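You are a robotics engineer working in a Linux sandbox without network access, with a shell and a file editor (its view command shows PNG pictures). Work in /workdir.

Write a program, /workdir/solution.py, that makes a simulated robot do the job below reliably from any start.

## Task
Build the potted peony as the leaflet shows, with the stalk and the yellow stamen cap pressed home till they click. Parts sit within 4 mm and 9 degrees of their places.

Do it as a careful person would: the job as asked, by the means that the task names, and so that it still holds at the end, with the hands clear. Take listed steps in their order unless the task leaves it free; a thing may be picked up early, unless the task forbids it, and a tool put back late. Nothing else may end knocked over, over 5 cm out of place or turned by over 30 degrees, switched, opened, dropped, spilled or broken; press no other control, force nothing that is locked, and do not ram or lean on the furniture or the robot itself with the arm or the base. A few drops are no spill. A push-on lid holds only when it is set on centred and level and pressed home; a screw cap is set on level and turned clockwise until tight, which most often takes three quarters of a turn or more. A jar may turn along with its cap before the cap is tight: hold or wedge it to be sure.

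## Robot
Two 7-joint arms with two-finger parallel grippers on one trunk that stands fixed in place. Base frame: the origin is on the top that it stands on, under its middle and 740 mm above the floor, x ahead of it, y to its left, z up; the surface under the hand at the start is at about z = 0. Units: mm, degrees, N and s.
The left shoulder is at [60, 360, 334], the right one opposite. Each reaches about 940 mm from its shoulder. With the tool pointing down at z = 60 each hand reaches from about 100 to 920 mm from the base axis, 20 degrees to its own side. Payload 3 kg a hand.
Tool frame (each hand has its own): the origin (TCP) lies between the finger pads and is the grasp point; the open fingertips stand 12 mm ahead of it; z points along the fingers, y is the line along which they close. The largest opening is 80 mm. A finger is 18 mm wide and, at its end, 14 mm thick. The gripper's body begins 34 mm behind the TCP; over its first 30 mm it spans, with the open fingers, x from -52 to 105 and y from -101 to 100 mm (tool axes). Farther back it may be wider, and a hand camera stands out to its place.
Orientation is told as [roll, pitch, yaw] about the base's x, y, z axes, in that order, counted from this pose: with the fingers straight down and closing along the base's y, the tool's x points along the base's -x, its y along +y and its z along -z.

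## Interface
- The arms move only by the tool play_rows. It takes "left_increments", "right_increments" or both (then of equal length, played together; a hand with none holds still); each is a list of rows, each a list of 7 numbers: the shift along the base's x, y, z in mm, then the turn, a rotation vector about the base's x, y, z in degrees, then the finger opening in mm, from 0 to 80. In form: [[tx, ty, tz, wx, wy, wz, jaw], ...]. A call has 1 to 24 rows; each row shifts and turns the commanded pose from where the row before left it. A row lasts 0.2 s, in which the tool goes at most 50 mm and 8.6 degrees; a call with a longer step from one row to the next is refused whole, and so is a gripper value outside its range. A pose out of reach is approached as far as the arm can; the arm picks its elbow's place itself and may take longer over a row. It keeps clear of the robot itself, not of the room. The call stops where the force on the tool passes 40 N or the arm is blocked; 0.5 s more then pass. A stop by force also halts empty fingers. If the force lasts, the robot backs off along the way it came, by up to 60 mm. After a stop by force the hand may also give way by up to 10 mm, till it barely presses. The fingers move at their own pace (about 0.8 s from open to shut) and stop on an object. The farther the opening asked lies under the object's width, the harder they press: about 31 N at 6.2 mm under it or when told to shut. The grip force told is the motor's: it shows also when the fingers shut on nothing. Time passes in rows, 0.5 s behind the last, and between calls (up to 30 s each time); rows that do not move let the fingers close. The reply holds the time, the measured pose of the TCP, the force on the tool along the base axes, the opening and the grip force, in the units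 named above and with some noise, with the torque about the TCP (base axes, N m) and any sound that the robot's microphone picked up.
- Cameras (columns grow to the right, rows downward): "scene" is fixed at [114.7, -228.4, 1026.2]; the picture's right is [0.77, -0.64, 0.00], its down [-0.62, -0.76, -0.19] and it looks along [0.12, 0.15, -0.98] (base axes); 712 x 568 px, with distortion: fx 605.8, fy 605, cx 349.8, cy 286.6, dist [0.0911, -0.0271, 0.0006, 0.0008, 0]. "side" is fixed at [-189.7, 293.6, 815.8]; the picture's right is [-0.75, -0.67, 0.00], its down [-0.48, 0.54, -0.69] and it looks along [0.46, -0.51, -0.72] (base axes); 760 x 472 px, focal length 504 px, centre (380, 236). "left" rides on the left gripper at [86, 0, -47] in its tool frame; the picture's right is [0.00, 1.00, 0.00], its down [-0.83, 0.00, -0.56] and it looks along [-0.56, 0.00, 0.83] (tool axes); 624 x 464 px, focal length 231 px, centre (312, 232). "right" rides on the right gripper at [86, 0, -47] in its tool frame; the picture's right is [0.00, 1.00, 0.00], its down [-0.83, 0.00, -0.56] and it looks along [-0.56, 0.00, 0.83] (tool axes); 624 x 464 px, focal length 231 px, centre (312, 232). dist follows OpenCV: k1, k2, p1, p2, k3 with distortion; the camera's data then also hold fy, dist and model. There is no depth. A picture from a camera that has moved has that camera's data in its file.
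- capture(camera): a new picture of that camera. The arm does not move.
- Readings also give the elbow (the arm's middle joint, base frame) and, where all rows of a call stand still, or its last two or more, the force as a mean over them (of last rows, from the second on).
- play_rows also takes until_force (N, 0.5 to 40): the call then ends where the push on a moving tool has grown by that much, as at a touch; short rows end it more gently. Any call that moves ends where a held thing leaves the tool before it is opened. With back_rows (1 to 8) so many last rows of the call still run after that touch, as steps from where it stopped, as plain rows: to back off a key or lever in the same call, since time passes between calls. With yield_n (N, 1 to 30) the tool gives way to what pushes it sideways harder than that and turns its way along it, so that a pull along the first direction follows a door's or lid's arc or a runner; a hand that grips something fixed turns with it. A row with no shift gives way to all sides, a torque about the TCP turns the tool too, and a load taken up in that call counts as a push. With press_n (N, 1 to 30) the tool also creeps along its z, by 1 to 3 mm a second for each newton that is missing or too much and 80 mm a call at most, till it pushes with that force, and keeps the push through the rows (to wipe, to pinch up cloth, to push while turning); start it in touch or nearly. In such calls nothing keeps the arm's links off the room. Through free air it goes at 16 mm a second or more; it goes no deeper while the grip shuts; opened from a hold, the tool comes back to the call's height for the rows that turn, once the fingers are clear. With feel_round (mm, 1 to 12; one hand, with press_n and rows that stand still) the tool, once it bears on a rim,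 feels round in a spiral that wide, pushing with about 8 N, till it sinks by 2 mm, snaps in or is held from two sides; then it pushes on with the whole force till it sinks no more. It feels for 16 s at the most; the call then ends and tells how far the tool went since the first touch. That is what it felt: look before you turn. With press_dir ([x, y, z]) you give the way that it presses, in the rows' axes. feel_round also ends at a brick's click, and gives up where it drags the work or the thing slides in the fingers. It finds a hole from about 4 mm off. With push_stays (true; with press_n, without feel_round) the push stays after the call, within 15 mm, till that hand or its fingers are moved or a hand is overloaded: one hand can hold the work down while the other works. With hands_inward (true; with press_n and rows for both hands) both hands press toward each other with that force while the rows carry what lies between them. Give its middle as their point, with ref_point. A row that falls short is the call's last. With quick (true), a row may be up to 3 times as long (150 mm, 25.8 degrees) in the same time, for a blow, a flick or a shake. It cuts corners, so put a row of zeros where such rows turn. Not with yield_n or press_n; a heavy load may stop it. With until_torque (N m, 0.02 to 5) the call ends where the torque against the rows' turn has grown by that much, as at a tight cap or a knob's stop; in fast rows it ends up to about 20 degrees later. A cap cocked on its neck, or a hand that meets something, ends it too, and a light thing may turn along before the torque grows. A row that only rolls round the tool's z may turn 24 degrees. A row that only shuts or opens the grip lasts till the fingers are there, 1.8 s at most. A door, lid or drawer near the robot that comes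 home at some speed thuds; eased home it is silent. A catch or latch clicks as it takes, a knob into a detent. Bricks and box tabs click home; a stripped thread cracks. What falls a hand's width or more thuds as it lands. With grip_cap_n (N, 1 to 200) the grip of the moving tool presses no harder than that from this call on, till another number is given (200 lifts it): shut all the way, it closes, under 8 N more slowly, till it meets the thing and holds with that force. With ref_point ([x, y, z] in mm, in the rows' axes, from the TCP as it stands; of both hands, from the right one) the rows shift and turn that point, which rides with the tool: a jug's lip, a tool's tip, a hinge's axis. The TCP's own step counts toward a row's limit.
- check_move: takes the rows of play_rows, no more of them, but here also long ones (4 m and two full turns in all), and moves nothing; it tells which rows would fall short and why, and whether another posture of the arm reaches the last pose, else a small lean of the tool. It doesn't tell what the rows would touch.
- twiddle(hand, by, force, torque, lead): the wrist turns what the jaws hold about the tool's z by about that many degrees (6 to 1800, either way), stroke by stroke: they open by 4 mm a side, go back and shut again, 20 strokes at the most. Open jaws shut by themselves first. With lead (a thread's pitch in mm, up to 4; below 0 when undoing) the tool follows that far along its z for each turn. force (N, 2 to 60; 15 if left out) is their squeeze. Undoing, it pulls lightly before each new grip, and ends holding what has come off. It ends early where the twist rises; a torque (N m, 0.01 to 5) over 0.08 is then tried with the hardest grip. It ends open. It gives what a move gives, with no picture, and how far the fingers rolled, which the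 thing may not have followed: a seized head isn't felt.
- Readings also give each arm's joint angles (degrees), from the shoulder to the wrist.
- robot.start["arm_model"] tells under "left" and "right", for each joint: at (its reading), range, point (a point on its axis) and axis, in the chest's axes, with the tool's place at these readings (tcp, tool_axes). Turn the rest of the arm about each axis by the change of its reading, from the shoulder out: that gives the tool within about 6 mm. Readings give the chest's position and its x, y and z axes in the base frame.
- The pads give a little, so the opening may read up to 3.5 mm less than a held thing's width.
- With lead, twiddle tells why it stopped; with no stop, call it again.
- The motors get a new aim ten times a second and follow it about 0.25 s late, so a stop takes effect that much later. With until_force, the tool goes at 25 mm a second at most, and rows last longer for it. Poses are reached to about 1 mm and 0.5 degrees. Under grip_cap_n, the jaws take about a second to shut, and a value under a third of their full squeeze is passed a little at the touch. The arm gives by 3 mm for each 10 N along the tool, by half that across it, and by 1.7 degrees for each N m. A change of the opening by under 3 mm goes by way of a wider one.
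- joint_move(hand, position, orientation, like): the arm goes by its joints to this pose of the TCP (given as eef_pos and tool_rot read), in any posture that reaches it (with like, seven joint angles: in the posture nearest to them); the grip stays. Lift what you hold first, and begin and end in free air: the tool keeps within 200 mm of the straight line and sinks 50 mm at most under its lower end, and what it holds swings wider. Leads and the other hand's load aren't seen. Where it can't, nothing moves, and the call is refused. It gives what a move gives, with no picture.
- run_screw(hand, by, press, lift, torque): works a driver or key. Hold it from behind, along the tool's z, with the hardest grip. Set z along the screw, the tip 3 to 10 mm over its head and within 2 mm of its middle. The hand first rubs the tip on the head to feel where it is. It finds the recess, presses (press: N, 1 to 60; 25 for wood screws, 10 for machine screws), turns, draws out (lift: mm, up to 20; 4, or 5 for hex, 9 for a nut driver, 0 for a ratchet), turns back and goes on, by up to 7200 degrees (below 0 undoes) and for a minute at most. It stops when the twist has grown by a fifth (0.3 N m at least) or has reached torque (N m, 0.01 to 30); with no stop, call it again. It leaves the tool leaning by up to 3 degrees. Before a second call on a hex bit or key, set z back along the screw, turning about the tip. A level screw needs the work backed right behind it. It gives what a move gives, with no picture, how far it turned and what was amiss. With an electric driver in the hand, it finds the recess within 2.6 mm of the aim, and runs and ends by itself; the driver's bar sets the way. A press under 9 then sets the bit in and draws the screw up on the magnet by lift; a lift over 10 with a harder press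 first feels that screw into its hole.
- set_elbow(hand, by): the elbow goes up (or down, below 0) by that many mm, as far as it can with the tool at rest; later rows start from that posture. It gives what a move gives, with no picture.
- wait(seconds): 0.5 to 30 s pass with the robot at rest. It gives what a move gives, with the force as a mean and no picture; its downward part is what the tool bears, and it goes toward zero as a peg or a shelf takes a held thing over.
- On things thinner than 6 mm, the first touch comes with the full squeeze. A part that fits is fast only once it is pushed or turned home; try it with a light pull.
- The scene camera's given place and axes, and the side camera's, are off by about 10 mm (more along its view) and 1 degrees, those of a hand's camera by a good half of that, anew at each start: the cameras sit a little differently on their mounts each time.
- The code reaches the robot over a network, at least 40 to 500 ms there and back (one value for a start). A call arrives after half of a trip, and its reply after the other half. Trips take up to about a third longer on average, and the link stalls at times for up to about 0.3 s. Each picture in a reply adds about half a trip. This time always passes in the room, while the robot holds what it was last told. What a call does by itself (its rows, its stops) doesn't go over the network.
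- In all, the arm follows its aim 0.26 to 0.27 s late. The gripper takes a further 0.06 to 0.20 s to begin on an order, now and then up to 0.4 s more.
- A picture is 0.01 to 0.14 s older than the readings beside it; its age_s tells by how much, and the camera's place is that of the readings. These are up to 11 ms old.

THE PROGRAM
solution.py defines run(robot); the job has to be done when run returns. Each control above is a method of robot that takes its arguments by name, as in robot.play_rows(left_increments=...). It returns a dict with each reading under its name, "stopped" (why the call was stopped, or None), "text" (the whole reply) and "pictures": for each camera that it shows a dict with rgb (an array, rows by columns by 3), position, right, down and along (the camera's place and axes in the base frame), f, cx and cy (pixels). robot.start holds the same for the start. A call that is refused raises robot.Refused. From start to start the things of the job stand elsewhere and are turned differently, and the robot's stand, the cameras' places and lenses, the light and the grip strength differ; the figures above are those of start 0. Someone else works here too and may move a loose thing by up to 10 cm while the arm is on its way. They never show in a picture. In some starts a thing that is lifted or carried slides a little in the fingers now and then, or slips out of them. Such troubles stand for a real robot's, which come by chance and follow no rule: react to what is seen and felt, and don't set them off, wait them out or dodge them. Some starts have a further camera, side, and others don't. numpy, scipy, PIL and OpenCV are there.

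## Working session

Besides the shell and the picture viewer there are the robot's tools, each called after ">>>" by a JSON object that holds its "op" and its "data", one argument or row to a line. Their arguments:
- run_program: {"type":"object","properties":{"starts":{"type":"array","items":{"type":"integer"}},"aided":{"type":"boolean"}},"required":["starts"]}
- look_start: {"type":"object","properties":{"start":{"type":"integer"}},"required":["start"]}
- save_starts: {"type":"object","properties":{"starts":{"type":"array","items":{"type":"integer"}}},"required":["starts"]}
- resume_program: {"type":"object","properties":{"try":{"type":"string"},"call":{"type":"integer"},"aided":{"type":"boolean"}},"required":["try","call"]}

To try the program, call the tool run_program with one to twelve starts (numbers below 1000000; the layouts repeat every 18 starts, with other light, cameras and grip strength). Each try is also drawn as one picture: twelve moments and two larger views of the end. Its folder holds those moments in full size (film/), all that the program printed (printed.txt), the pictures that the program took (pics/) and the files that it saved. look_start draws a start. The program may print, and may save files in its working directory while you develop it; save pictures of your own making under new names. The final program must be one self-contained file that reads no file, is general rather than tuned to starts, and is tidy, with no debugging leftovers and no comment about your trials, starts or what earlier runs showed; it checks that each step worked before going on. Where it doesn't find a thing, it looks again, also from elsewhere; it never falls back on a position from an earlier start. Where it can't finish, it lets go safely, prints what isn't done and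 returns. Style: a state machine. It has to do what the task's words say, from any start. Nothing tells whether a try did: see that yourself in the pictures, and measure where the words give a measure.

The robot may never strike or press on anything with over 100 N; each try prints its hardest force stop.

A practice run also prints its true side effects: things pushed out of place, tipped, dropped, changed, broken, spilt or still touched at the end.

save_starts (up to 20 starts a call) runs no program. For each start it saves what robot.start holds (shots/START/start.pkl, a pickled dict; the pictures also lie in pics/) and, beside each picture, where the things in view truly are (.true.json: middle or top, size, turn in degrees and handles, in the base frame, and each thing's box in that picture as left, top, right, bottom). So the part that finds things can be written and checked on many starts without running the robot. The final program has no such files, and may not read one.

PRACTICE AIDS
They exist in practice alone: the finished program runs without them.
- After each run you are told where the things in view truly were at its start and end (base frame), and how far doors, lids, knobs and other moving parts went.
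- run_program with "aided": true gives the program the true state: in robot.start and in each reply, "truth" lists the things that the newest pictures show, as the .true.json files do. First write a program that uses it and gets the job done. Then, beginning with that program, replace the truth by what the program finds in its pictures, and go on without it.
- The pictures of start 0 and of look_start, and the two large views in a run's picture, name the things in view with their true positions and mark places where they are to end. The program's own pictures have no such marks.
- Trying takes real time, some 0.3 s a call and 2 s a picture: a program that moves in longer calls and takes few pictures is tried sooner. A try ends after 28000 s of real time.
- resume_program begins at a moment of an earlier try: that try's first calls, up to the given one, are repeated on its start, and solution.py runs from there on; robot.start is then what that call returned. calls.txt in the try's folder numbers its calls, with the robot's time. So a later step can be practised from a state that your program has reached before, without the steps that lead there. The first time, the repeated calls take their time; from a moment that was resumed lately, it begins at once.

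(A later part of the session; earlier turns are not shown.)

```bash
cd /workdir; sed -n 1,400p src/60_builder.py
```

```text
# ---------------------------------------------------------------------------------------------------- the job

HOVER = 62
APPROACH = 50
NEAR = 27
LIFT = 58
DEPTHS = (35, 25, 18, 13, 9.5, 7, 5)
PUSH_GAP = 4
PRESS = 14.0
HARD_PRESS = 25.0
TRIES = 10


def mouth_height(kind):
    """How high over the pot's bottom the part's foot meets what it goes into or onto."""
    return SOCKET_MOUTH if kind is STALK else TIP_HEIGHT


def threading(cost, name, frame, grip, depth):
    """The way from over the plant to where the part is threaded so deep, and on to where the hand is drawn back."""
    mouth = mouth_height(PARTS[name])
    over, threaded = [frame @ pose((mouth + height) * Z) @ grip.held for height in (HOVER, -depth)]
    return Option(cost, [over, threaded], grip.opening, [threaded @ pose(-APPROACH * Z)])


def threading_depths(name):
    room = mouth_height(PARTS[name]) - seat_height(name)
    deepest = SLEEVE.length / 2 + 1 if PARTS[name] is SLEEVE else room
    return [room] if name == "stalk" else [depth for depth in DEPTHS if depth <= deepest]


def meetings(hand, grip):
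    """Ways for the hand to hold a part out in the air, with its top turned to the other hand."""
    options = []
    for x, z, swerve, rise, spin in itertools.product((400, 450, 500), (400, 450), (-20, 0, 20), (0, 25), range(0, 360, 30)):
        place = with_axis(pose((x, 0, z)), heading(-SIDE[hand] * (90 + swerve), rise)) @ turn(Z, float(spin))
        cost = abs(x - 450) / 10 + (z - 400) / 10 + abs(swerve) / 5
        options.append(Option(cost, [place @ grip.held @ pose(-APPROACH * Z), place @ grip.held], grip.opening))
    return options


def on_its_tips(tool):
    """The tool pose shifted so that the shut fingers stand on the origin."""
    fingers = moved_balls(tool, finger_balls(0.0))
    return shifted(tool, -apply(tool, FINGERTIP * Z) * [1, 1, 0] - (fingers[:, 2] - fingers[:, 3]).min() * Z)


SLANTS = np.array([on_its_tips(turn(Z, azimuth) @ turn(Y, float(lean)) @ pose(rotation=DOWN) @ turn(Z, roll))
                   for lean in (15, 25, 33, 45, 58) for azimuth in np.arange(0, 360, 22.5)
                   for roll in np.arange(0, 360, 45.0)])


def share_in_sight(eye, points, blockers):
    rays = points - eye
    return np.mean(free_ranges(eye, unit(rays), blockers) > np.linalg.norm(rays, axis=1))


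class Builder:
    """The state machine: each state is a method that returns the next one, or raises a Setback."""

    def __init__(self, robot):
        self.arms = Arms(robot)
        self.todo = list(PARTS)
        self.early = []
        self.mat = None
        self.casts = {}
        self.places = {}
        self.hand = HANDS[0]
        self.grip = None
        self.putting_back = None
        self.released = False
        self.presses = 0
        self.setbacks = 0

    def run(self):
        state = self.get_bearings
        while state:
            try:
                dbg_state(self, state)  #DBG
                state = state()
            except Setback as setback:
                print(f"{self.name if self.todo else 'At the end'}: {setback}")
                state = self.recover

    # what is known

    @property
    def name(self):
        """The part in work: one that is dealt with early, else the leaflet's next."""
        return (self.early + self.todo)[0]

    @property
    def kind(self):
        return PARTS[self.name]

    @property
    def plant(self):
        return self.places["pot"]

    @property
    def built(self):
        return [name for name in PARTS if name not in self.todo]

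    def remember(self, name, place, slop=0.0):
        self.places[name], self.arms.things[name] = place, PARTS[name].solids(place, slop)

    def forget(self, name):
        self.places.pop(name, None)
        self.arms.things.pop(name, None)

    def move_plant(self, found, height):
        """Shifts the plant so that its axis, at this height, lies where that of the found pose does."""
        shift = apply(found, height * Z) - apply(self.plant, height * Z)
        for name in self.built:
            self.remember(name, shifted(self.places[name], shift))

    def take_stock(self, pictures, names):
        """Finds these loose parts anew in the pictures, the large ones first; the part in work is a twin's last."""
        for name in names:
            self.forget(name)
        maps = {}
        for name in sorted(names, key=lambda n: (n != "pot", -PARTS[n].radius - PARTS[n].length / 8, n == self.name)):
            kind = PARTS[name]
            height = 68 if kind is POT else 10 if kind is STALK else 28 if kind.colour in ("pale", "pink") else 18
            if height not in maps:
                screens = [moved_balls(self.places[n], PARTS[n].spheres()) + [0, 0, 0, 3]
                           for n in {"pot", *self.built} if n in self.places]
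                maps[height] = colour_maps(pictures, self.casts, height, np.concatenate([np.zeros((0, 4))] + screens))
            taken = furniture(self.mat) + robot_stand() + [cylinder(self.mat @ pose(HOLDER), 28, 0, 100)]
            taken += [s for n, p in self.places.items() for s in PARTS[n].solids(p, 8)]
            place = spot(kind, maps[height], taken)
            if kind is STALK and place is None:
                self.remember(name, self.mat @ pose(HOLDER + MAT_TOP * Z), 12)
            elif kind is STALK:
                self.remember(name, on_its_side(kind, place[:3, 3] + 6 * Z, azimuth_of(place[:3, 0])), 7)
            elif place is not None:
                self.remember(name, place, 7)

    def holds_part(self):
        return self.grip is not None and self.grip.fits(self.arms.opening(self.hand))

    def check_hold(self):
        if not self.holds_part():
            raise Setback(f"it is not in the fingers, which read {self.arms.opening(self.hand)} mm")

    def hold(self, grip):
        self.grip = grip
        self.arms.load[self.hand] = moved_balls(inverse(grip.held), self.kind.spheres())

    def let_go(self):
        self.arms.set_jaws(self.hand, self.grip.opening)
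        self.arms.load[self.hand], self.grip = np.zeros((0, 4)), None

    def hands_from(self, first):
        """Both hands, one after the other, each with the other one parked; after some setbacks, the other way round."""
        for hand in (first, OTHER[first])[::1 if self.setbacks % 6 < 3 else -1]:
            self.arms.park(OTHER[hand])
            yield hand

    # looking

    def look_round(self, hands, views):
        pictures = []
        for hand in hands:
            self.arms.park(OTHER[hand])
            for options in survey_views(hand, self.mat, views):
                ranked = self.arms.ranked(hand, options)
                if ranked:
                    pictures.append(self.arms.look(hand, ranked))
        return pictures

    def look_again(self, hand, pictures, eyes, marks):
        """The pictures and one more of the marks, from an eye that lies well apart from theirs."""
        views = views_from(apart_from(pictures, marks[0], eyes), marks)
        return pictures + [self.arms.look(hand, self.arms.ranked(hand, views))]

    def look_twice(self, hand, eyes, marks):
        return self.look_again(hand, self.look_again(hand, [], eyes, marks), eyes, marks)

    def free_eyes(self, frame, elevations, ignore):
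        solids = Solids(self.arms.solids(ignore))
        return [(cost, eye) for cost, eye in eyes_round(frame, elevations) if line_is_free(eye, frame[:3, 3], solids)]

    def look_closely(self, hand, frame, elevations, ignore):
        return self.look_twice(hand, self.free_eyes(frame, elevations, ignore), [frame[:3, 3]])

    def look_along(self, place):
        """A picture that looks onto one end of a lying part as squarely as there is room for."""
        centre = self.kind.middle(place)
        eyes = [(cost + 150 * max(0, 0.8 - abs(unit(eye - centre) @ place[:3, 2])), eye)
                for cost, eye in self.free_eyes(pose(centre), (28, 36, 44, 55), [self.name])]
        return self.look_again(self.hand, [], eyes, [centre])

    def in_hand(self, pictures):
        """The pose of the held part, which may have slid or swung, by the last picture and any other; or None."""
        shape, tool, from_tool = self.held_shape(), self.arms.tool(self.hand), inverse(self.grip.held)
        pivot, gripped = shape.core.points[0, 2], tool @ from_tool
        swing = min(12, 900 / (np.linalg.norm(apply(from_tool, pivot * Z)) + 1))
        for steps, other in itertools.product((np.arange(-3, 4), np.r_[-7:-3, 4:8]), pictures[:-1]):
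            swung, pair = tool @ turn(Y, swing * steps) @ from_tool, [other, pictures[-1]]
            found = shape.fit(pair, np.concatenate([turned_about(p, pivot, leanings(12, 12)) for p in swung]), (12, 12, 12))
            if found is None:
                continue
            if self.kind in (SLEEVE, CAP) and angle_between(found[:3, 2], gripped[:3, 2]) < 8:
                # So short a part shows its axis less well than the fingers set it.
                middle = pose(self.kind.length / 2 * Z)
                return refine(shape.whole, pair, with_axis(found @ middle, gripped[:3, 2]) @ inverse(middle), 0.3)
            return found
        return None

    # ways to take and to put

    def taking(self, place, grip, tool, far):
        """The way to the tool pose for the grip, from the far pose; an upright stalk is drawn up out of its hole."""
        onward = [shifted(tool, LIFT * place[:3, 2])] if self.kind is STALK and not lies(place) else []
        return Option(grip.cost + angle_between(tool[:3, 2], -Z) / 4, [far, tool @ pose(-NEAR * Z), tool],
                      grip.opening, onward, grip)

    def takings(self, hand, place, grips=None, enough=10):
        """Ways for the hand to take the part from this place, with these grips or with any."""
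        solids, body, options = Solids(self.arms.solids([self.name])), moved_balls(place, self.kind.spheres()), []
        for grip in grips_at(self.kind, place) if grips is None else grips:
            tool = place @ grip.taken
            option = self.taking(place, grip, tool, tool @ pose(-APPROACH * Z))
            if option.onward or solids.clearances(body[:, :3] - APPROACH * tool[:3, 2], body[:, 3]) > 0:
                options.append(option)
        return self.arms.ranked(hand, options, [self.name], enough)

    def cramped_takings(self, hand, place):
        """Ways to take the part where there is little room: with the grips varied a bit, and a bend in the way in."""
        planner, solids, random = Planner(self.arms, hand), Solids(self.arms.solids([self.name])), self.arms.random
        grips, middle, tried = grips_at(self.kind, place), pose(self.kind.middle(place)), []
        twists = (0, -20, 20, -40, 40) if lies(place) and self.kind is not STALK else (0,)
        count = 4000 // len(grips) // len(twists) + 8
        for grip, twist in itertools.product(grips, twists):
            opening = (2 * grip.opening + grip.width + abs(twist)) / 3
            grip = replace(grip, cost=grip.cost + abs(twist), opening=opening)
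            spins, tweaks = turn(Z, twist + random.uniform(-8, 8, count)), turn(Y, random.uniform(-4, 4, count))
            tweaks[:, 2, 3] = random.uniform(-3.5, 0, count)
            tools, hand_at = middle @ spins @ inverse(middle) @ place @ grip.taken @ tweaks, hand_balls(grip.opening)
            rooms = np.minimum(*[planner.hand_gaps(tools @ pose(-back * Z), np.r_[hand_at, WRIST_BALLS], solids)
                                 for back in (0, NEAR)])
            merits = np.minimum(rooms, 6) + tweaks[:, 2, 3] / 2
            tried += [(merits[k], replace(grip, held=grip.held @ tweaks[k]), tools[k])
                      for k in np.argsort(-merits)[:3] if rooms[k] > SNUG]
        options = []
        for _, grip, tool in sorted(tried, key=lambda t: t[1].cost - 5 * t[0])[:80]:
            load = moved_balls(inverse(grip.held), self.kind.spheres())
            fars = random.permutation(planner.bends(tool @ pose(-NEAR * Z), grip.opening, load, solids))
            options += [self.taking(place, grip, tool, far) for far in fars[:5]]
        return self.arms.ranked(hand, options, [self.name])

    def good_takings(self, hand, place, grips=None):
        """The best few ways to take the part in which it can also be threaded."""
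        if self.early or overturned(place):
            return []
        good = (option for option in self.takings(hand, place, grips, 16) if self.threadings(hand, option.detail, 1))
        return list(itertools.islice(good, 3))

    def righting_takings(self, hand, place):
        """Ways to take a part that lies, or stands on its head, in which it can be put down more upright."""
        grips = [grip for grip in grips_at(self.kind, place) if tilt_of(place) > 60
                 and any(tilt_of(attitude) < tilt_of(place) - 45 for _, attitude in attitudes(self.kind, grip))]
        return self.takings(hand, place, grips, 4)

    def stays_in_reach(self, places):
        """Whether the part could be taken from each of these places when the plant has grown up to it."""
        if np.linalg.norm(self.kind.middle(places[0]) - self.plant[:3, 3]) > 200 + self.kind.radius:
            return True
        for hand in HANDS:
            self.arms.park(hand)
        things = self.arms.things
        self.arms.things = things | {name: [cylinder(self.plant, PARTS[name].radius + 4, seat_height(name),
                                                     seat_height(name) + max(PARTS[name].length, 30))]
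                                     for name in self.todo[:self.todo.index(self.name)]}
        in_reach = all(any(len(self.takings(hand, place, enough=2)) == 2 for hand in HANDS) for place in places)
        self.arms.things = things
        return in_reach

    def spins(self):
        """How the part may be turned on the plant: the small spray's leaves go between those of the large one."""
        if self.kind is not SMALL_SPRAY:
            return np.arange(0, 360, 15.0)
        return azimuth_of((inverse(self.plant) @ self.places["large leaf spray"])[:3, 0]) + np.array([60, 180, 300])

    def held_shape(self):
        return STALK_FOOT if self.kind is STALK else self.kind.shape

    def threadings(self, hand, grip, enough=10):
        """Ways to thread the part that leave it in sight from the other hand's side."""
        azimuths = np.arange(0, 360, 15)
        core, holder = self.held_shape().core.points, moved_balls(grip.held, hand_balls(grip.width))
        eyes = core.mean(0) + 125 * heading(azimuths, self.kind.sight[1])
        roomy = (cdist(eyes, holder[:, :3]) - holder[:, 3]).min(1) > 45
        sight = np.array([share_in_sight(eye, core, holder) for eye in eyes]) * roomy
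        options = []
        for spin in self.spins():
            frame = self.plant @ turn(Z, spin)
            facing = np.maximum(0, heading(azimuths + azimuth_of(frame[:3, 0])) @ (-SIDE[hand] * Y)) ** 2
            for k, depth in enumerate(threading_depths(self.name)):
                options.append(threading(8 * k - 40 * facing @ sight / facing.sum(), self.name, frame, grip, depth))
        return self.arms.ranked(hand, options, enough=enough)

    def free_spots(self):
        """Places on the mat or the table that have room for the part, each with a cost, the best first."""
        radius = self.kind.radius
        grid = np.stack(np.meshgrid(np.arange(-245, 130, 25), np.arange(-400, 401, 25), [0]), -1).reshape(-1, 3)
        spots = on_the_ground(self.mat, apply(self.mat, grid))
        room = self.arms.standing_round([self.name]).clearances(spots[:, None] + 20 * Z, radius + 60.0) + 60
        shade = np.maximum(0, 180 + radius - np.linalg.norm(spots - self.plant[:3, 3], axis=1))
        costs = np.linalg.norm(spots - [360, 140 * SIDE[self.hand], 0], axis=1) / 12 + (shade - room) / 2
        from_shoulders = cdist(spots[:, :2], [arm.shoulder[:2] for arm in self.arms.kinematics.values()]).min(1)
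        off_the_edge = np.abs(beyond_mat(self.mat, spots)) > radius + 20
        fit = (room > 15) & off_the_edge & (from_shoulders > 250) & (spots[:, 0] > 170)
        return [(costs[k] + 50, spots[k]) for k in np.argsort(costs) if fit[k]]

    def puttings(self):
        """Ways to put the held part down: upright if that can be done, or else where it was."""
        options = [self.putting_back]
        for (cost, spot), spin, (extra, attitude) in itertools.product(
                self.free_spots()[:30], np.arange(0, 360, 30.0), attitudes(self.kind, self.grip)):
            place = pose(spot) @ turn(Z, spin) @ attitude
            tool = place @ self.grip.held
            options.append(Option(cost + extra, [shifted(tool, LIFT * Z), shifted(tool, 10 * Z), tool], self.grip.opening,
                                  [tool @ pose(-APPROACH * Z)], place))
        return self.arms.ranked(self.hand, list(filter(None, options)), enough=24)

    def moves_with(self, name):
        return self.built if name in self.built else [name]

    def free_tracks(self, name):
        """Shifts, each with a cost, that take this thing away from the part in work over free and level ground."""
        kind, part = PARTS[name], self.kind.middle(self.places[self.name])
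        foot, lengths = on_the_ground(self.mat, kind.middle(self.places[name])), np.arange(0, 81, 5)
        others = self.arms.standing_round(self.moves_with(name))
        for direction in heading(np.arange(0, 360, 15)):
            track = foot + np.outer(lengths, direction)
            room = others.clearances(track[:, None] + 20 * Z, kind.radius + 5.0)
            from_edge = np.abs(beyond_mat(self.mat, track))
            free = np.cumprod((room >= min(room[0] - 0.5, 12)) & (from_edge >= min(from_edge[0], kind.radius) - 0.5))
            gains = free * (np.linalg.norm(track - part, axis=1) - np.linalg.norm(foot - part))
            best = np.argmax(np.minimum(gains, 50))
            if gains[best] > 12:
                yield lengths[best] / 4 - min(gains[best], 50), track[best] - foot

    def pushings(self, name):
        """Ways to push this thing along one of its free tracks with the shut fingertips."""
        kind, fingers, hand, options = PARTS[name], finger_balls(0.0), hand_balls(0.0), []
        middle = on_the_ground(self.mat, kind.middle(self.places[name])) + min(kind.height / 2 - 4, 22) * Z
        thing, everything = Solids(self.arms.things[name]), Solids(self.arms.solids())
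        for cost, way in self.free_tracks(name):
            tools = SLANTS[SLANTS[:, :3, 2] @ unit(way) > 0]
            tools[:, :3, 3] += middle - (kind.radius + 40) * unit(way)
            gaps = thing.clearances(riding(tools, fingers), fingers[:, 3])
            tools[:, :3, 3] += np.outer(gaps - PUSH_GAP, unit(way))
            for start in tools[everything.clearances(riding(tools, hand), hand[:, 3]) > PUSH_GAP - 1]:
                path = [start @ pose(-APPROACH * Z), start, shifted(start, way + PUSH_GAP * unit(way))]
                options.append(Option(cost + angle_between(start[:3, 2], unit(way) - 1.5 * Z) / 3, path, 0.0, detail=way))
        return options

    def push(self, name, options):
        """Pushes this thing in the best of these ways that either hand has room for; tells whether there was one."""
        arms, moving = self.arms, self.moves_with(name)
        for self.hand in self.hands_from(self.hand):
            planner = Planner(arms, self.hand)
            ranked = [option for option in arms.ranked(self.hand, options, moving, 24)
                      if planner.glide(option.posture, option.path[:2], option.opening, planner.solids) is not None]
            if ranked:
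                arms.set_jaws(self.hand, max(option.opening for option in ranked))
                option = arms.travel(self.hand, ranked)
                arms.set_jaws(self.hand, option.opening)
                far, near, end = option.path
                arms.way_out[self.hand] = [far]
                arms.settle(self.hand, near)
                arms.way_out[self.hand] = [near, far]
                arms.slide(self.hand, end, 4, until_force=PRESS)
                dbg("  pushed", name, option.detail, difference(end, arms.tool(self.hand))[0], arms.reply[self.hand + "_force"])  #DBG
                way = option.detail + difference(end, arms.tool(self.hand))[0] * [1, 1, 0]
                for other in moving:
                    self.remember(other, shifted(self.places[other], way), 0 if other in self.built else 10)
                arms.draw_back(self.hand)
                self.setbacks += 1
                return True
        return False

    def put_down(self, options):
        arms, hand = self.arms, self.hand
        option = arms.travel(hand, options)
        far, near, down = option.path
        arms.way_out[hand] = [far]
        self.check_hold()
        arms.slide(hand, near)
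        arms.slide(hand, down, 2, until_force=TOUCH)
        self.let_go()
        self.remember(self.name, option.detail, 7)
        arms.way_out[hand] = list(option.onward)
        arms.draw_back(hand)

    def grasp(self, hand, options, place):
        """Brings the fingers round the part in the first of these ways that works, and shuts them."""
```

```bash
cd /workdir; sed -n 400,800p src/60_builder.py
```

```text
        """Brings the fingers round the part in the first of these ways that works, and shuts them."""
        arms = self.arms
        arms.set_jaws(hand, max((option.opening for option in options), default=arms.jaws[hand]))
        option = arms.travel(hand, options)
        arms.set_jaws(hand, option.opening)
        arms.rest(hand)
        shape = overturned(place) and self.kind.underside or self.kind.shape
        if not shape.still_at(arms.capture(hand), place):
            raise Setback("it has moved")
        far, near, taken = option.path
        arms.way_out[hand] = [far]
        arms.settle(hand, near)
        arms.way_out[hand] = [near, far]
        stopped = arms.slide(hand, taken, 5, until_force=TOUCH)
        if np.linalg.norm(difference(arms.tool(hand), taken)[0]) > 3:
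            raise Setback(f"the fingers did not get round it: {stopped}")
        arms.shut(hand, option.detail)
        dbg("  shut", arms.opening(hand), option.detail.width, difference(taken, arms.tool(hand))[0], angle_between(taken[:3, 2], -Z))  #DBG
        if not option.detail.fits(arms.opening(hand)):
            arms.set_jaws(hand, option.opening)
            raise Setback("the fingers did not shut on it")
        self.forget(self.name)
        return option

    # states

    def get_bearings(self):
        """Finds the mat, calibrates the hand cameras on the table and the leaflet, and takes stock of the parts."""
        arms = self.arms
        arms.room = unknown_room()
        pictures = [arms.look(hand, arms.ranked(hand, first_views(hand))) for hand in HANDS]
        self.mat = find_mat(pictures)
        arms.room = table_and_mat(self.mat) + furniture(self.mat) + unseen_parts(self.mat)
        pictures += self.look_round(HANDS, TABLE_VIEWS + LEAFLET_VIEWS)
        arms.mount_error = calibrate(pictures)
        for picture in pictures:
            picture.camera = picture.tool @ LENS @ arms.mount_error[picture.hand]
        self.mat = find_mat(pictures)
        arms.room = table_and_mat(self.mat) + furniture(self.mat)
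        self.casts = {hand: mat_chroma([p for p in pictures if p.hand == hand], self.mat) for hand in HANDS}
        dbg_dump("survey", pictures=pictures, mat=self.mat)  #DBG
        self.take_stock(pictures, self.todo)
        return self.find

    def survey(self):
        """Looks over the whole table again for the parts that are still loose."""
        pictures = self.look_round(HANDS, TABLE_VIEWS)
        dbg_dump("resurvey", pictures=pictures, mat=self.mat, places=self.places, todo=self.todo)  #DBG
        self.take_stock(pictures, self.todo)
        if self.name in self.places:
            self.released = False
            return self.find
        if self.kind is POT:
            raise Setback("it is nowhere to be seen")
        return self.next_part if self.early else self.check

    def find(self):
        """Measures from close by how the next part lies."""
        if self.name not in self.places:
            return self.survey
        place, kind = self.places[self.name], self.kind
        self.hand = next(self.hands_from(HANDS[bool(place[1, 3] < 0)]))
        height = 12 if lies(place) else kind.shape.core.points[0, 2] + MAT_TOP / 2
        pictures = self.look_closely(self.hand, pose((*kind.middle(place)[:2], height)), (52, 63), [self.name])
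        found = locate(kind, pictures, place)
        if found is not None and kind is CAP:
            found = way_round(pictures + self.look_along(found) if lies(found) else pictures, found)
        dbg_dump("find", pictures=pictures, name=self.name, guess=place, found=found)  #DBG
        if found is None:
            self.take_stock(pictures, [self.name])
            if self.setbacks % 2:
                self.forget(self.name)
            raise Setback("it is not where it was seen")
        self.remember(self.name, at_rest(kind, found))
        if kind is not POT:
            can_wait = self.early and (overturned(found) or self.stays_in_reach([self.places[self.name]]))
            return self.next_part if can_wait else self.pick
        return self.level_pot if tilt_of(found) > LEVEL and self.setbacks < TRIES / 2 else self.next_part

    def level_pot(self):
        """Pushes a pot that leans on the mat's edge onto the mat or off it, with the fingers low on its wall."""
        pot, others, options = self.plant, self.arms.standing_round(["pot"]), []
        overhang = np.clip(MAT_TOP / np.tan(np.radians(tilt_of(pot))), 25, 66)
        for (turned, push), swerve in itertools.product([(180, overhang - 8), (0, 74 - overhang)], (0, 20, -20, 40, -40)):
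            frame = pose((*pot[:2, 3], MAT_TOP + 22)) @ turn(Z, azimuth_of(pot[:3, 2]) + turned + swerve)
            way = push / np.cos(np.radians(swerve))
            room = others.clearances(apply(frame, [way * X]), 50.0)
            for lean, roll in itertools.product((18, 25, 35), (0.0, 90.0, 180.0, 270.0)):
                opening, reach = (0.0, 51) if roll % 180 else (30.0, 43)
                slant = turn(Y, -float(lean)) @ pose(rotation=DOWN) @ turn(Z, roll) @ pose(-FINGERTIP * Z)
                path = [frame @ pose((x - reach) * X) @ slant for x in (-35, -28, way)]
                cost = way / 3 - room / 2 + abs(swerve) / 3 - turned / 4 + reach
                options += [Option(cost, path, opening, detail=way * frame[:3, 0])] * int(room > 0)
        if not self.push("pot", options):
            raise Setback("there is no room to push it level")
        return self.find

    def look_ahead(self):
        """Has a part looked at now if the plant, by the time that the part is wanted, may keep the hands from it."""
        if self.name not in self.places:
            return self.next_part
        kind, place = self.kind, self.places[self.name]
        middle = kind.middle(place) * [1, 1, 0] + MAT_TOP * Z
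        guesses = [pose(middle, place[:3, :3])]
        guesses += [on_its_side(kind, middle + kind.radius * Z, azimuth) for azimuth in (0, 60, 120)] * kind.rolls
        return self.next_part if self.stays_in_reach(guesses) else self.find

    def pick(self):
        """Takes the part with a grip in which it can be threaded or, failing that, moved to a better place."""
        arms, place, nearest = self.arms, self.places[self.name], self.hand
        for takings in self.good_takings, self.righting_takings, self.takings, self.cramped_takings:
            for self.hand in self.hands_from(nearest):
                try:
                    option = self.grasp(self.hand, takings(self.hand, place), place)
                except Refusal:
                    continue
                self.hold(option.detail)
                self.putting_back = Option(250, option.path, option.opening, option.path[-2::-1], place)
                arms.way_out[self.hand] = list(option.onward) or arms.way_out[self.hand]
                arms.draw_back(self.hand)
                self.check_hold()
                return self.deliver
        return self.make_room

    def make_room(self):
        """Pushes a neighbour, or the plant, away from a part that neither hand can get at."""
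        part = self.kind.middle(self.places[self.name])
        gaps = {name: np.linalg.norm((PARTS[name].middle(place) - part)[:2]) - PARTS[name].radius - 50 * (name == "pot")
                for name, place in self.places.items() if name not in (self.name, "stalk", *self.built[1:])}
        for name in sorted(gaps, key=gaps.get):
            if gaps[name] < 70 and self.setbacks < TRIES and self.push(name, self.pushings(name)):
                return self.find
        raise Setback("neither hand can get at it")

    def deliver(self):
        """Decides where the held part goes."""
        if self.grip.by_the_foot and self.kind.underside:
            return self.hand_over
        stuck = self.setbacks % 5 == 4 and self.kind is not STALK
        return self.move_aside if self.early or self.grip.by_the_foot or stuck else self.carry

    def hand_over(self):
        """Holds an overturned part out to the other hand, which takes it from its top side."""
        arms, giver, taker, shape = self.arms, self.hand, OTHER[self.hand], self.kind.shape
        arms.park(taker)
        *arms.way_out[giver], held_out = arms.travel(giver, arms.ranked(giver, meetings(giver, self.grip))).path
        arms.slide(giver, held_out)
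        self.check_hold()
        place = arms.tool(giver) @ inverse(self.grip.held)
        pictures = self.look_closely(taker, place @ pose(shape.core.points[0] * Z), (52, 63), [])
        place = shape.fit(pictures, turned_about(place, 0, leanings(24, 12)), (8, 8, 8))
        dbg_dump("meet", pictures=pictures, name=self.name, guess=arms.tool(giver) @ inverse(self.grip.held), found=place)  #DBG
        if place is None:
            raise Setback("it is not to be made out in the hand")
        self.remember(self.name, place)
        arms.load[giver] = np.zeros((0, 4))
        try:
            grips = [replace(grip, taken=grip.held) for grip in self.kind.grips]
            option = self.grasp(taker, self.good_takings(taker, place, grips) or self.takings(taker, place, grips), place)
        finally:
            self.forget(self.name)
            self.hold(self.grip)
        self.let_go()
        self.hand, self.putting_back = taker, None
        self.hold(option.detail)
        arms.draw_back(giver)
        arms.draw_back(taker)
        self.check_hold()
        return self.deliver

    def move_aside(self):
        """Puts the part down so that it can be taken with a better grip."""
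        self.arms.park(OTHER[self.hand])
        options = self.puttings()
        load, self.arms.load[self.hand] = self.arms.load[self.hand], np.zeros((0, 4))
        better = (o for o in options if not lies(o.detail) or self.righting_takings(self.hand, o.detail)
                  or self.good_takings(self.hand, o.detail))
        better = list(itertools.islice(better, 4))
        self.arms.load[self.hand] = load
        self.put_down(better or options)
        self.setbacks += 1
        return self.next_part if self.early else self.find if self.setbacks < TRIES else self.finish

    def carry(self):
        """Brings the part over the plant."""
        arms = self.arms
        arms.park(OTHER[self.hand])
        options = self.threadings(self.hand, self.grip)
        if not options:
            return self.move_aside
        option = arms.travel(self.hand, options)
        arms.rest(self.hand)
        self.check_hold()
        arms.claim(self.hand, option.path + option.onward)
        return self.aim

    def aim(self):
        """The other hand measures the held part and what it is to meet, in the same two pictures if it can."""
        arms, kind, looker, core = self.arms, self.kind, OTHER[self.hand], self.held_shape().core.points
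        part = arms.tool(self.hand) @ inverse(self.grip.held)
        centre, mouth = apply(part, core[0] * Z), apply(self.plant, mouth_height(kind) * Z)
        holder, body = arms.spheres(self.hand, loaded=False), Solids(kind.solids(part, 2))
        eyes, steep_eyes = [[(cost + 80 * (1 - share), eye) for cost, eye in eyes_round(pose(centre), np.add(kind.sight, rise))
                             if (share := share_in_sight(eye, apply(part, core), holder)) > 0.35] for rise in (0, 12)]
        on_both = [(cost, eye) for cost, eye in eyes
                   if line_is_free(eye, mouth, body) and share_in_sight(eye, mouth[None], holder)]
        pictures = self.look_twice(looker, on_both, [centre, mouth])
        self.check_hold()
        guide = POT.shape if kind is STALK else plain(stalk_tip(TIP_HEIGHT, min(TIP_HEIGHT - seat_height(self.name), 35)))
        plant = guide.fit(pictures, [self.plant], (15, 15, 3), 0.3)
        if plant is None:
            dbg_aim(self, pictures, part, None, plant)  #DBG
            self.move_plant(seek_plant(pictures, self.plant, seat_height(self.name)), 0)
            raise Setback("the plant is not where it was seen")
        found = self.in_hand(pictures)
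        while found is None and len(pictures) < 4:
            pictures = self.look_again(looker, pictures, steep_eyes + [(cost + 8, eye) for cost, eye in eyes], [centre])
            self.check_hold()
            found = self.in_hand(pictures)
        dbg_aim(self, pictures, part, found, plant)  #DBG
        self.move_plant(plant, mouth_height(kind))
        if found is None:
            raise Setback("it is not to be made out in the hand")
        self.hold(replace(self.grip, held=inverse(found) @ arms.tool(self.hand)))
        if angle_between(found[:3, 2], part[:3, 2]) > 15:
            raise Setback("it has swung in the fingers")
        return self.thread

    def thread(self):
        """Lines the part up, and lowers it gently as far as the hand has room."""
        arms, hand = self.arms, self.hand
        arms.claim(hand, None)
        level = with_axis(arms.tool(hand) @ inverse(self.grip.held), self.plant[:3, 2])
        spin = azimuth_of((inverse(self.plant) @ level)[:3, 0])
        if self.kind is SMALL_SPRAY:
            spin = min(self.spins(), key=lambda s: angle_between(heading(s), heading(spin)))
        frame = self.plant @ turn(Z, spin)
        for depth in threading_depths(self.name):
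            option = threading(0, self.name, frame, self.grip, depth)
            if arms.can_slide(hand, [arms.tool(hand), *option.path, *option.onward], self.grip.opening):
                break
        else:
            raise Setback("the hand has no room to thread it")
        over, threaded = option.path
        arms.slide(hand, over)
        arms.way_out[hand] = [over]
        arms.settle(hand, between(over, threaded, (HOVER - 6) / (HOVER + depth)))
        self.check_hold()
        home = mouth_height(self.kind) - seat_height(self.name)
        goal = shifted(threaded, -2 * frame[:3, 2]) if depth == home else threaded
        arms.clicked = False
        stopped = arms.slide(hand, goal, 2.5, until_force=TOUCH)
        reached = depth - difference(threaded, arms.tool(hand))[0] @ frame[:3, 2]
        dbg("  threaded", depth, reached, arms.reply[hand + "_force"], arms.opening(hand))  #DBG
        if self.kind in (STALK, CAP) and stopped and reached > 2.5 and not arms.clicked:
            arms.slide(hand, goal, 2, until_force=PRESS)
        elif reached < min(depth, 10) - 2:
            raise Setback("it did not go on")
        self.check_hold()
        if self.kind is STALK and not arms.clicked:
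            raise Setback("it did not click")
        arms.way_out[hand] = list(option.onward)
        self.remember(self.name, frame @ pose(seat_height(self.name) * Z))
        return self.release

    def release(self):
        self.released = True
        self.let_go()
        self.arms.rest(self.hand)
        self.arms.draw_back(self.hand)
        return self.check

    def check(self):
        """Makes sure that the part sits in its place on the plant."""
        kind, seat = self.kind, self.plant @ pose(seat_height(self.name) * Z)
        core = pose(kind.shape.core.points[0] * Z)
        pictures = self.look_closely(next(self.hands_from(OTHER[self.hand])), seat @ core, kind.sight, [self.name, "stalk"])
        found = kind.shape.fit(pictures, [seat], (12, 12, 4) if kind is STALK else (4, 4, 8))
        dbg_dump("check", pictures=pictures, name=self.name, guess=seat, found=found)  #DBG
        if found is None:
            raise Setback("it is not seen in its place")
        dbg("  seat", apply(inverse(seat), found[:3, 3]), angle_between(found[:3, 2], seat[:3, 2]), azimuth_of(found[:3, 0]))  #DBG
        if kind is STALK:
            self.move_plant(found @ pose(-SOCKET_FLOOR * Z), TIP_HEIGHT)
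            seat = self.plant @ pose(SOCKET_FLOOR * Z)
        self.remember(self.name, seat @ turn(Z, azimuth_of((inverse(seat) @ found)[:3, 0])))
        off, _ = difference(seat @ core, found @ core)
        stands_proud = kind is CAP and not (self.presses and self.arms.clicked and off[2] < 1.3)
        if (stands_proud or self.arms.popped) and self.presses < 3:
            return self.press_home
        if np.linalg.norm(off) > 4 or angle_between(found[:3, 2], seat[:3, 2]) > 9:
            raise Setback("it does not sit in its place")
        if kind is CAP and not self.arms.clicked:
            raise Setback("it did not click")
        return self.next_part

    def press_home(self):
        """Pushes with the shut fingers on the cap, or on a stalk that has come loose."""
        arms = self.arms
        top = FINGERTIP + (seat_height(self.name) + CAP.length if self.kind is CAP else TIP_HEIGHT)
        paths = [[self.plant @ turn(Z, spin) @ pose((top + height) * Z, DOWN) for height in (APPROACH, -10)]
                 for spin in np.arange(0, 360, 30.0)]
        hand = self.hand = next(self.hands_from(self.hand))
        arms.set_jaws(hand, 0)
        options = arms.ranked(hand, [Option(0, path, 0) for path in paths], ["stalk", self.name, self.built[-1]])
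        over, pressed = arms.travel(hand, options).path
        arms.way_out[hand] = [over]
        arms.settle(hand, between(over, pressed, 0.6))
        self.presses, arms.popped = self.presses + 1, False
        for force in PRESS, HARD_PRESS:
            arms.slide(hand, pressed, 2, until_force=force)
            dbg("  pressed", difference(pressed, arms.tool(hand))[0], arms.reply[hand + "_force"])  #DBG
        arms.draw_back(hand)
        return self.check

    def next_part(self):
        if (self.early or self.todo).pop(0) == "pot":
            self.early = self.todo[2:]
        self.released = False
        self.setbacks = self.presses = 0
        self.arms.start_afresh()
        return self.look_ahead if self.early else self.find if self.todo else self.finish

    def recover(self):
        """Gets the hand clear and takes the step up again, with a growing liking for other ways to do it."""
        self.setbacks += 1
        self.arms.whim = 5.0 * self.setbacks
        self.arms.claim(self.hand, None)
        if self.setbacks > TRIES + 3:
            return self.give_up
        if self.grip and not self.holds_part():
            self.let_go()
        for hand in HANDS:
            self.arms.draw_back(hand)
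        if self.setbacks > TRIES or not self.todo:
            return self.finish
        if not self.casts:
            return self.get_bearings
        if self.released:
            return self.check if self.setbacks % 3 else self.survey
        if self.grip:
            return self.deliver
        return self.next_part if self.early and self.setbacks > 4 else self.find

    def finish(self):
        """Puts down what is still held, and draws both hands away."""
        if self.grip:
            self.put_down(self.puttings())
        for hand in HANDS:
            self.arms.park(hand)
        print("Not done: " + ", ".join(self.todo) if self.todo else "The peony is built.")
        return None

    def give_up(self):
        """With no way left to plan, lowers what is still held till it touches, and lets go of it there."""
        if self.grip:
            tool = self.arms.tool(self.hand)
            self.arms.slide(self.hand, shifted(tool, -tool[2, 3] * Z), 4, until_force=TOUCH)
            self.let_go()
            self.arms.slide(self.hand, tool, 5, until_force=BUMP)
        print("Not done:", ", ".join(self.todo) or "drawing the hands back")
        return None


def run(robot):
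    Builder(robot).run()
```

```bash
cd /workdir; cat src/36_parts.py; cat src/dev_tail.py; cat src/dev_push.py
```

```text
# ---------------------------------------------------------------------------------------------------- the parts

@dataclass
class Grip:
    """How the fingers take a part: the tool's pose in the part's frame before and after they shut."""
    cost: float
    taken: np.ndarray
    held: np.ndarray
    opening: float
    width: float
    shallow: bool = False

    def standing(self, lean):
        """The part's pose with its foot on the ground, leaning so far that the hand, on the side of +x, rises."""
        return pose(lean / 7 * Z) @ turn(Y, -float(lean)) @ turn(Z, -azimuth_of(-self.held[:3, 2]))

    @property
    def by_the_foot(self):
        return self.held[2, 2] > 0.5

    def fits(self, opening):
        return abs(opening - self.width) < 3.5 + 0.15 * self.width


@dataclass(eq=False)
class Kind:
    """A sort of part. Its length is that of its hub; its sight, the elevations from which the hub shows."""
    colour: str
    length: float
    radius: float
    shape: Shape
    bulk: list
    grips: list
    sight: tuple = (15, 25, 35)
    rolls: bool = False
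    underside: Shape = None
    foot_grips: list = ()

    @property
    def height(self):
        return max(s.at[2, 3] + s.half[2] for s in self.bulk)

    def solids(self, place, slop=0.0):
        return [Solid(place @ s.at, (s.half[0], s.half[1], s.half[2] + slop), s.radius + slop) for s in self.bulk]

    def middle(self, place):
        return apply(place, self.length / 2 * Z)

    def footprint(self, points):
        """How far points lie outside of the part, as seen from above; a long one lies along x."""
        if self is STALK:
            return np.hypot(np.maximum(np.abs(points[..., 0]) - self.length / 2, 0), points[..., 1]) - self.radius
        if not self.shape.folds:
            return np.hypot(points[..., 0], points[..., 1]) - self.radius
        margin = self.shape.whole.points[len(self.shape.core.points):, :2].reshape(self.shape.folds, -1, 2)
        blades = [cv2.convexHull(np.r_[blade, [[0, 0]]].astype(np.float32)) for blade in margin]
        return np.reshape([-max(cv2.pointPolygonTest(blade, point, True) for blade in blades)
                           for point in points[..., :2].reshape(-1, 2).tolist()], points.shape[:-1])

    def spheres(self):
        """Spheres that cover the part."""
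        if self.radius < 10:
            return balls(4 * Z, (self.length - 4) * Z, int(self.length / 14) + 1, self.radius + 4)
        size = min(self.height / 2 + 1, 18)
        levels = np.linspace(self.height - size + 3, size, int(self.height / size / 1.5) or 1)
        centres = np.concatenate([np.r_[circle(self.radius + 5 - size, z, 12), [z * Z]] for z in levels])
        return np.c_[centres, np.full(len(centres), size)]


def side_grips(place, roll, spins, opening, width, leans=(0, 12, 21, 28, 35, 44, 51, 56)):
    """The fingers shut on two sides; the tool may lean about the line along which they shut."""
    tools = [(abs(lean) / 1.5, turn(Z, float(spin)) @ pose(place, DOWN) @ turn(Z, float(roll + flip)) @ turn(Y, float(lean)))
             for spin in spins for flip in (0, 180) for lean in {*leans, *np.negative(leans)}]
    return [Grip(cost, tool, tool, opening, width) for cost, tool in tools]


def awkward(grips):
    return [replace(grip, cost=grip.cost + 40) for grip in grips]


def from_below(grips, length=0.0):
    """The same grips on the other end of a part of this length."""
    other_end = end_for_end(pose(), length)
    return [replace(grip, taken=other_end @ grip.taken, held=other_end @ grip.held) for grip in grips]


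def foot_grips(radius, depth):
    """The fingertips on the hub of an overturned part, which stands out by this depth."""
    grips = side_grips((FINGERTIP - depth) * Z, 0, ALL_ROUND, 2 * radius + 8, 2 * radius, (0,))
    return [replace(grip, shallow=True) for grip in from_below(grips)]


def rim_grips(place, lean, settled):
    """One finger in the bowl and one outside; the ring swings round till its petals lie flat between them."""
    return [Grip(0, *[turn(Z, float(spin)) @ pose(place) @ turn(Y, float(angle)) @ pose(rotation=DOWN) @ turn(Z, roll)
                      for angle in (lean, settled)], 28, 11)
            for spin in range(0, 360, 15) for roll in (90.0, -90.0)]


def lying_grips(kind, place):
    """Grips on a part that lies on its side: slanting from its top end, or on its two ends."""
    upward = turn(Z, azimuth_of(place[2, :3]))
    ends = [pose()] + [end_for_end(pose(), kind.length)] * (kind is SLEEVE)
    grips = []
    for slant, flip, inset, end in itertools.product((43, 47, 55, 61, 66, 78, 90), (0.0, 180.0), (2, 5, 8), ends):
        corner = pose((1 - kind.radius, 0, kind.length - inset)) @ turn(Y, float(slant)) @ pose(rotation=DOWN)
        tool = corner @ pose((-9 * (slant < 90), 0, -FINGERTIP)) @ turn(Z, flip)
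        grips.append(Grip(abs(slant - 47) / 3 + 2 * abs(inset - 4), upward @ end @ tool, tool, 2 * kind.radius + 14,
                          2 * kind.radius))
    flat = on_its_side(kind, kind.radius * Z, 0) @ turn(Z, 180.0)
    for grip in awkward(side_grips((0, 0, 17.5), 90, [0], kind.length + 18, kind.length)) * (kind is not STALK):
        grips.append(replace(grip, taken=upward @ inverse(flat) @ grip.taken, held=inverse(flat) @ grip.held))
    return grips


def grips_at(kind, place):
    return kind.foot_grips if overturned(place) else lying_grips(kind, place) if lies(place) else kind.grips


def attitudes(kind, grip):
    """The poses, each with a cost, in which the grip can set the part down with the hand clear of the ground."""
    standing = [(lean, grip.standing(lean)) for lean in (0, 8, 15)] * (kind is not STALK)
    lying = [(60 + 3 * drop, on_its_side(kind, (kind.radius + drop) * Z, 0) @ turn(Z, 180.0) @ grip.standing(0))
             for drop in (0, 10)] * kind.rolls
    hand = moved_balls(grip.held, hand_balls(grip.opening))
    return [(cost, place) for cost, place in standing + lying if (apply(place, hand[:, :3])[:, 2] - hand[:, 3]).min() > 1]


def hub(radius, top, wall_from):
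    return rim(radius, top - 0.4, 1) + rim(BORE, top - 0.3, 1, False) + wall(radius, wall_from, top)


def underside(radius, far_edges, folds=0):
    core = rim(radius, 0.4, -1) + rim(BORE, 0.3, -1, False)
    return Shape(core, core + far_edges, folds)


def spray(margin, grip_at, width):
    reach, half_width = margin[-1][0], max(point[1] for point in margin)
    blades = [Solid(turn(Z, 120.0 * k) @ pose((0.6 * reach, 0, 13)), (0.4 * reach - half_width, 0, 8), half_width + 1)
              for k in range(3)]
    core, edges = hub(7.2, 16, 5), leaves(margin, 3)
    return Kind("green", 16, reach, Shape(core, core + edges, 3), blades + [cylinder(pose(), 9, 0, 16)],
                side_grips((grip_at, 0, 20), 0, (0, 120, 240), width + 20, width), (20, 30, 40),
                underside=underside(7.2, edges, 3), foot_grips=foot_grips(7.2, 4))


def petal_ring(colour, inner, outer, grips, sight):
    """A bowl of two layers of petals, each given by the radius and the height of its rim."""
    core = hub(7.4, 16, 7)
    bulk = [cylinder(pose(), 0.65 * outer[0], 0, 12), cylinder(pose(), outer[0] + 1.5, 12, inner[1] + 1)]
    return Kind(colour, 16, outer[0], Shape(core, core + rim(*inner, 1, slack=0.8) + rim(*outer, 1, slack=0.8)),
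                bulk, grips, sight, underside=underside(7.4, rim(*outer, -1, slack=0.8)), foot_grips=foot_grips(7.4, 1.5))


def plain(outline):
    return Shape(outline, outline)


def stalk_tip(top, bare):
    """The stalk's upper end at this height, with so much of it bare."""
    return rim(3.9, top - 1.8, 1) + rim(2.5, top, 1, False) + wall(3.85, top - bare, top - 1)


BORE = 4.65
ALL_ROUND = range(0, 180, 15)
SOCKET_MOUTH, SOCKET_FLOOR, COLLAR_TOP = 65, 36, 56.5
SOCKET = rim(6, SOCKET_MOUTH, 1, False) + rim(9.2, 64.4, 1)
FOOT, TIP = rim(3.9, 1.5, -1) + wall(3.85, 1, 30), stalk_tip(210, 25)
SHAFT = wall(3.85, 30, 50) + rim(7.2, 55, 1, slack=0.5) + wall(3.85, 62, 150)
STALK_FOOT = Shape(FOOT, FOOT + SHAFT)

POT = Kind("green", 0, 44, Shape(SOCKET, SOCKET + rim(44.25, 70, 1, False, 0.3) + rim(48, 69, 1, slack=0.3)),
           [cylinder(pose(), 42, 0, 35), cylinder(pose(), 45, 35, 56), cylinder(pose(), 49.5, 56, 71)], [])
STALK = Kind("green", 210, 4, Shape(TIP, TIP + wall(3.85, 150, 185) + SHAFT), [cylinder(pose(), 4, 0, 210)],
             side_grips((0, 0, 200), 0, ALL_ROUND, 30, 7.5, (0, 15)), (20, 30, 40), True)
SLEEVE = Kind("green", 25, 7, plain(tube(7, BORE, 0.2, 24.7)), [cylinder(pose(), 7, 0, 25)],
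              side_grips((0, 0, 20.5), 0, ALL_ROUND, 32, 13.5), rolls=True)
CAP_BODY = rim(7.8, 17, 1) + wall(7.8, 0, 17) + rim(7.7, 0.2, -1)
CAP_GRIPS = (side_grips((0, 0, 23), 0, ALL_ROUND, 32, 15, (0, 12, 21))
             + side_grips((0, 0, 20), 0, ALL_ROUND, 32, 15, (28, 35, 44, 51, 56)))
CAP = Kind("yellow", 20, 8, Shape(CAP_BODY, CAP_BODY + rim(7.8, 8.7, 0, slack=0.5) + rim(4.5, 0, -1, False)),
           [cylinder(pose(), 8, 0, 20)], CAP_GRIPS, rolls=True, foot_grips=from_below(CAP_GRIPS, 20))
LARGE_SPRAY = spray([(7, 1.8, 5.7), (19.9, 9.8, 11.3), (32.8, 15.9, 16.1), (45.7, 16.9, 19.1), (58.6, 11.7, 19.7),
                     (71.5, 0, 18.1)], 42, 34)
SMALL_SPRAY = spray([(7, 1.6, 4.8), (16, 7.4, 10.7), (25, 11.7, 15.4), (34, 12.3, 18.4), (43, 8.6, 19.1), (52, 0, 17.6)],
                    31, 25)
SEPAL = [(8, 1.6, 7), (11.7, 4.3, 9.7), (15.5, 5.7, 11.7), (19.2, 5.5, 12.9), (22.9, 3.9, 13), (26.6, 0, 11.9)]
CALYX = Kind("green", 14, 26.6, Shape(hub(8.3, 14.3, 2), hub(8.3, 14.3, 2) + leaves(SEPAL, 5), 5),
             [cylinder(pose(), 27, 0, 15)], side_grips((3, 0, 17.5), 90, range(0, 360, 72), 66, 45)
             + awkward(side_grips((23, 0, 17.5), 0, range(0, 360, 72), 26, 11)), (20, 30, 40),
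             underside=underside(8.3, leaves(SEPAL, 5), 5), foot_grips=foot_grips(8.3, 5.5))
LARGE_RING = petal_ring("pale", (47.5, 31.5), (52.5, 26.3), rim_grips((45, 0, 30), 31, 48), (27, 33, 39))
MEDIUM_RING = petal_ring("pink", (37.75, 31), (42.75, 25.2), rim_grips((36, 0, 30.5), 26, 43), (36, 40, 45))
SMALL_RING = petal_ring("pink", (25, 25.8), (27.75, 21.5), side_grips((0, 0, 24), 0, ALL_ROUND, 72, 53.5), (36, 42, 48))

# In the leaflet's order.
PARTS = {"pot": POT, "stalk": STALK, "large leaf spray": LARGE_SPRAY, "lower sleeve": SLEEVE,
         "small leaf spray": SMALL_SPRAY, "upper sleeve": SLEEVE, "calyx": CALYX, "large petal ring": LARGE_RING,
         "medium petal ring": MEDIUM_RING, "small petal ring": SMALL_RING, "stamen cap": CAP}
TIP_HEIGHT = SOCKET_FLOOR + STALK.length


def seat_height(name):
    """How high over the pot's bottom the part's foot belongs."""
    if name == "stalk":
        return SOCKET_FLOOR
    below = list(PARTS)[2:list(PARTS).index(name)]
    return SOCKET_FLOOR + COLLAR_TOP + sum(PARTS[other].length for other in below)




# ---- development only
import pickle, time, os
np.set_printoptions(suppress=True, precision=2, linewidth=200)
_state = {"n": 0, "robot": None, "truth": {}}


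def _fmt(a):
    if isinstance(a, (float, np.floating)): return "%.2f" % a
    if isinstance(a, np.ndarray) and a.shape == (4, 4): return "%s z%s" % (np.round(a[:3, 3], 1), np.array2string(a[:3, 2], precision=3))
    return str(a)


def dbg(*a):
    r = _state["robot"]
    print("[%s c%s]" % (r.time if r else "", r.calls if r else ""), *[_fmt(x) for x in a], flush=True)


def dbg_picture(p):
    _state["n"] += 1
    p.number = _state["n"]
    r = _state["robot"]
    if r is None or not r.save: return
    d = {k: v for k, v in p.__dict__.items() if k != "rgb"}
    d["png"] = cv2.imencode(".png", p.rgb)[1]
    d["truth"] = r.truth
    pickle.dump(d, open("p%03d.pkl" % p.number, "wb"))


def dbg_dump(tag, **k):
    r = _state["robot"]
    if r is None or not r.save: return
    _state["d"] = _state.get("d", 0) + 1
    k["tag"] = tag
    if "pictures" in k:
        k["cameras"] = [p.camera for p in k["pictures"]]
        k["pictures"] = [p.number for p in k["pictures"]]
    k["truth"] = list(_state["truth"].values())
    pickle.dump(k, open("d%03d.pkl" % _state["d"], "wb"))


def dbg_joints(hand, goal, got, refused=False):
    if _state["robot"].save:
        open("moves.txt", "a").write(" ".join([hand, str(int(refused))] + ["%.1f" % x for x in np.r_[_state["from"], goal, got]]) + "\n")
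    if refused: dbg("refused", hand, _state["from"].round(), goal.round())
    elif np.abs(goal - got).max() > 15: dbg("joints off", hand, goal, got - goal)


class Spy:
    def __init__(s, robot, save=True):
        s.r, s.start, s.Refused, s.time, s.calls, s.truth, s.save = robot, robot.start, robot.Refused, 0, 0, robot.start.get("truth"), save
        s.keep(s.truth)

    def keep(s, truth):
        seen = {}
        for t in truth or []:
            seen.setdefault(t["name"], []).append(t)
        for n, ts in seen.items():
            for t in ts:
                key = (n, tuple(t["centre"])) if n in ("stem sleeve", "folded teal t-shirt") else n
                _state["truth"][key] = t

    def __getattr__(s, name):
        def call(**k):
            s.calls += 1
            o = getattr(s.r, name)(**k)
            s.time = o.get("time", s.time)
            if name == "capture": s.truth = o.get("truth"); s.keep(s.truth)
            if o.get("heard"): dbg("heard", o["heard"])
            if o.get("stopped") and "as much as was asked" not in o["stopped"]: dbg("STOPPED", name, o["stopped"][:70], [(o[h + "_eef_pos"], o[h + "_opening"]) for h in HANDS if h + " hand" in o["stopped"]], o.get("hardest press of base, trunk or arm so far"))
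            return o
        return call


_run = run


def run(robot):
    _state["robot"] = Spy(robot)
    t = time.process_time()
    try:
        _run(_state["robot"])
    finally:
        dbg("cpu", time.process_time() - t, "pictures", _state["n"], "MB", __import__("resource").getrusage(0).ru_maxrss // 1024)


def dbg_fit(shape, pictures, poses, best, total, count):
    _state["fit"] = (total / np.maximum(count, 1), count)
    if _state["robot"] is not None:
        t, c = agreement(shape.whole, pictures, np.array(poses))
        dbg("  fit", [p.number for p in pictures], total / np.maximum(count, 1), count, (t - .3 * c).round(), best)


TRUE_NAMES = {"pot": "weighted pot", "stalk": "flower stalk", "lower sleeve": "stem sleeve", "upper sleeve": "stem sleeve"}


def dbg_state(b, state):
    _state["s"] = _state.get("s", 0) + 1
    dbg(state.__name__, (b.early + b.todo)[:1], b.hand, "s%d cpu %.0f" % (_state["s"], time.process_time()))
    plain = lambda v: {"grip": vars(v)} if isinstance(v, Grip) else {"option": vars(v)} if isinstance(v, Option) else v
    d = dict(b={k: plain(v) for k, v in vars(b).items() if k != "arms" and not callable(v)}, state=state.__name__,
             arms={k: v for k, v in vars(b.arms).items() if k in ("jaws", "mount_error", "load", "claimed", "whim", "trail", "self_room")},
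             things={n: [vars(s) for s in ss] for n, ss in b.arms.things.items()},
             reply={k: v for k, v in b.arms.reply.items() if k.startswith(("left_", "right_"))})
    if _state["robot"].save: pickle.dump(d, open("s%03d.pkl" % _state["s"], "wb"))
    elif _state.get("folder"): pickle.dump(d, open(_state["folder"] + "/s%03d.pkl" % _state["s"], "wb"))


def dbg_aim(b, pictures, part, found, plant):
    dbg_dump("aim", pictures=pictures, name=b.name, guess=part, found=found, plant=plant, plant_guess=b.plant, tool=b.arms.tool(b.hand))
    dbg("  eyes", [(round(azimuth_of(p.eye - part[:3, 3])), round(np.linalg.norm(p.eye - part[:3, 3]))) for p in pictures])
    if found is not None:
        h = inverse(found) @ b.arms.tool(b.hand); g = b.grip.held
        dbg("  in hand", inverse(b.arms.tool(b.hand))[:3, :3] @ (found[:3, 3] - part[:3, 3]), "tilt", angle_between(found[:3, 2], part[:3, 2]),
            "tcp r,h", np.hypot(*h[:2, 3]), h[2, 3], "lean", angle_between(h[:3, 2], -Z), "was", angle_between(g[:3, 2], -Z))
    if plant is not None:
        dbg("  plant", apply(plant, 246 * Z) - apply(b.plant, 246 * Z), apply(plant, 246 * Z))


def dbg_slide(arms, hand, goal):
    _state["slide"] = arms.posture(hand), arms.tool(hand)


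def dbg_slid(arms, hand):
    if "slide" not in _state: return
    q, t = _state.pop("slide")
    f = arms.kinematics[hand].follow(q, along([t, arms.tool(hand)]))
    if f is None or np.abs(f[-1] - arms.posture(hand)).max() > 4: dbg("  drift", hand, q.round(), None if f is None else (f[-1] - q).round(), (arms.posture(hand) - q).round())


class Mischief(Builder):
    done = ()
    def pick(self):
        name = self.name
        if self.early or name in self.done or name not in ("lower sleeve", "upper sleeve", "calyx", "stamen cap", "small petal ring"):
            return Builder.pick(self)
        self.done += (name,)
        kind = self.kind
        foot = on_the_ground(self.mat, kind.middle(self.places[name]))
        pot = on_the_ground(self.mat, self.plant[:3, 3])
        to = pot - foot
        if abs(to[2]) > 1: return Builder.pick(self)
        way = to - unit(to) * (50 + kind.radius)
        others = self.arms.standing_round([name] + self.built)
        track = foot + np.linspace(0, 1, 20)[:, None] * way
        if others.clearances(track[:, None] + 20 * Z, kind.radius + 0.0).min() < 3 or np.linalg.norm(way) > 260:
            return Builder.pick(self)
        for short in (0, 12, 25, 40):
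            self.free_tracks = lambda n: [(0, way - short * unit(way))]
            options = self.pushings(name)
            del self.free_tracks
            dbg("MISCHIEF", name, way, short, len(options))
            if self.push(name, options):
                self.setbacks = 0
                return self.find
        return Builder.pick(self)


def run(robot):
    Mischief(robot).run()
```

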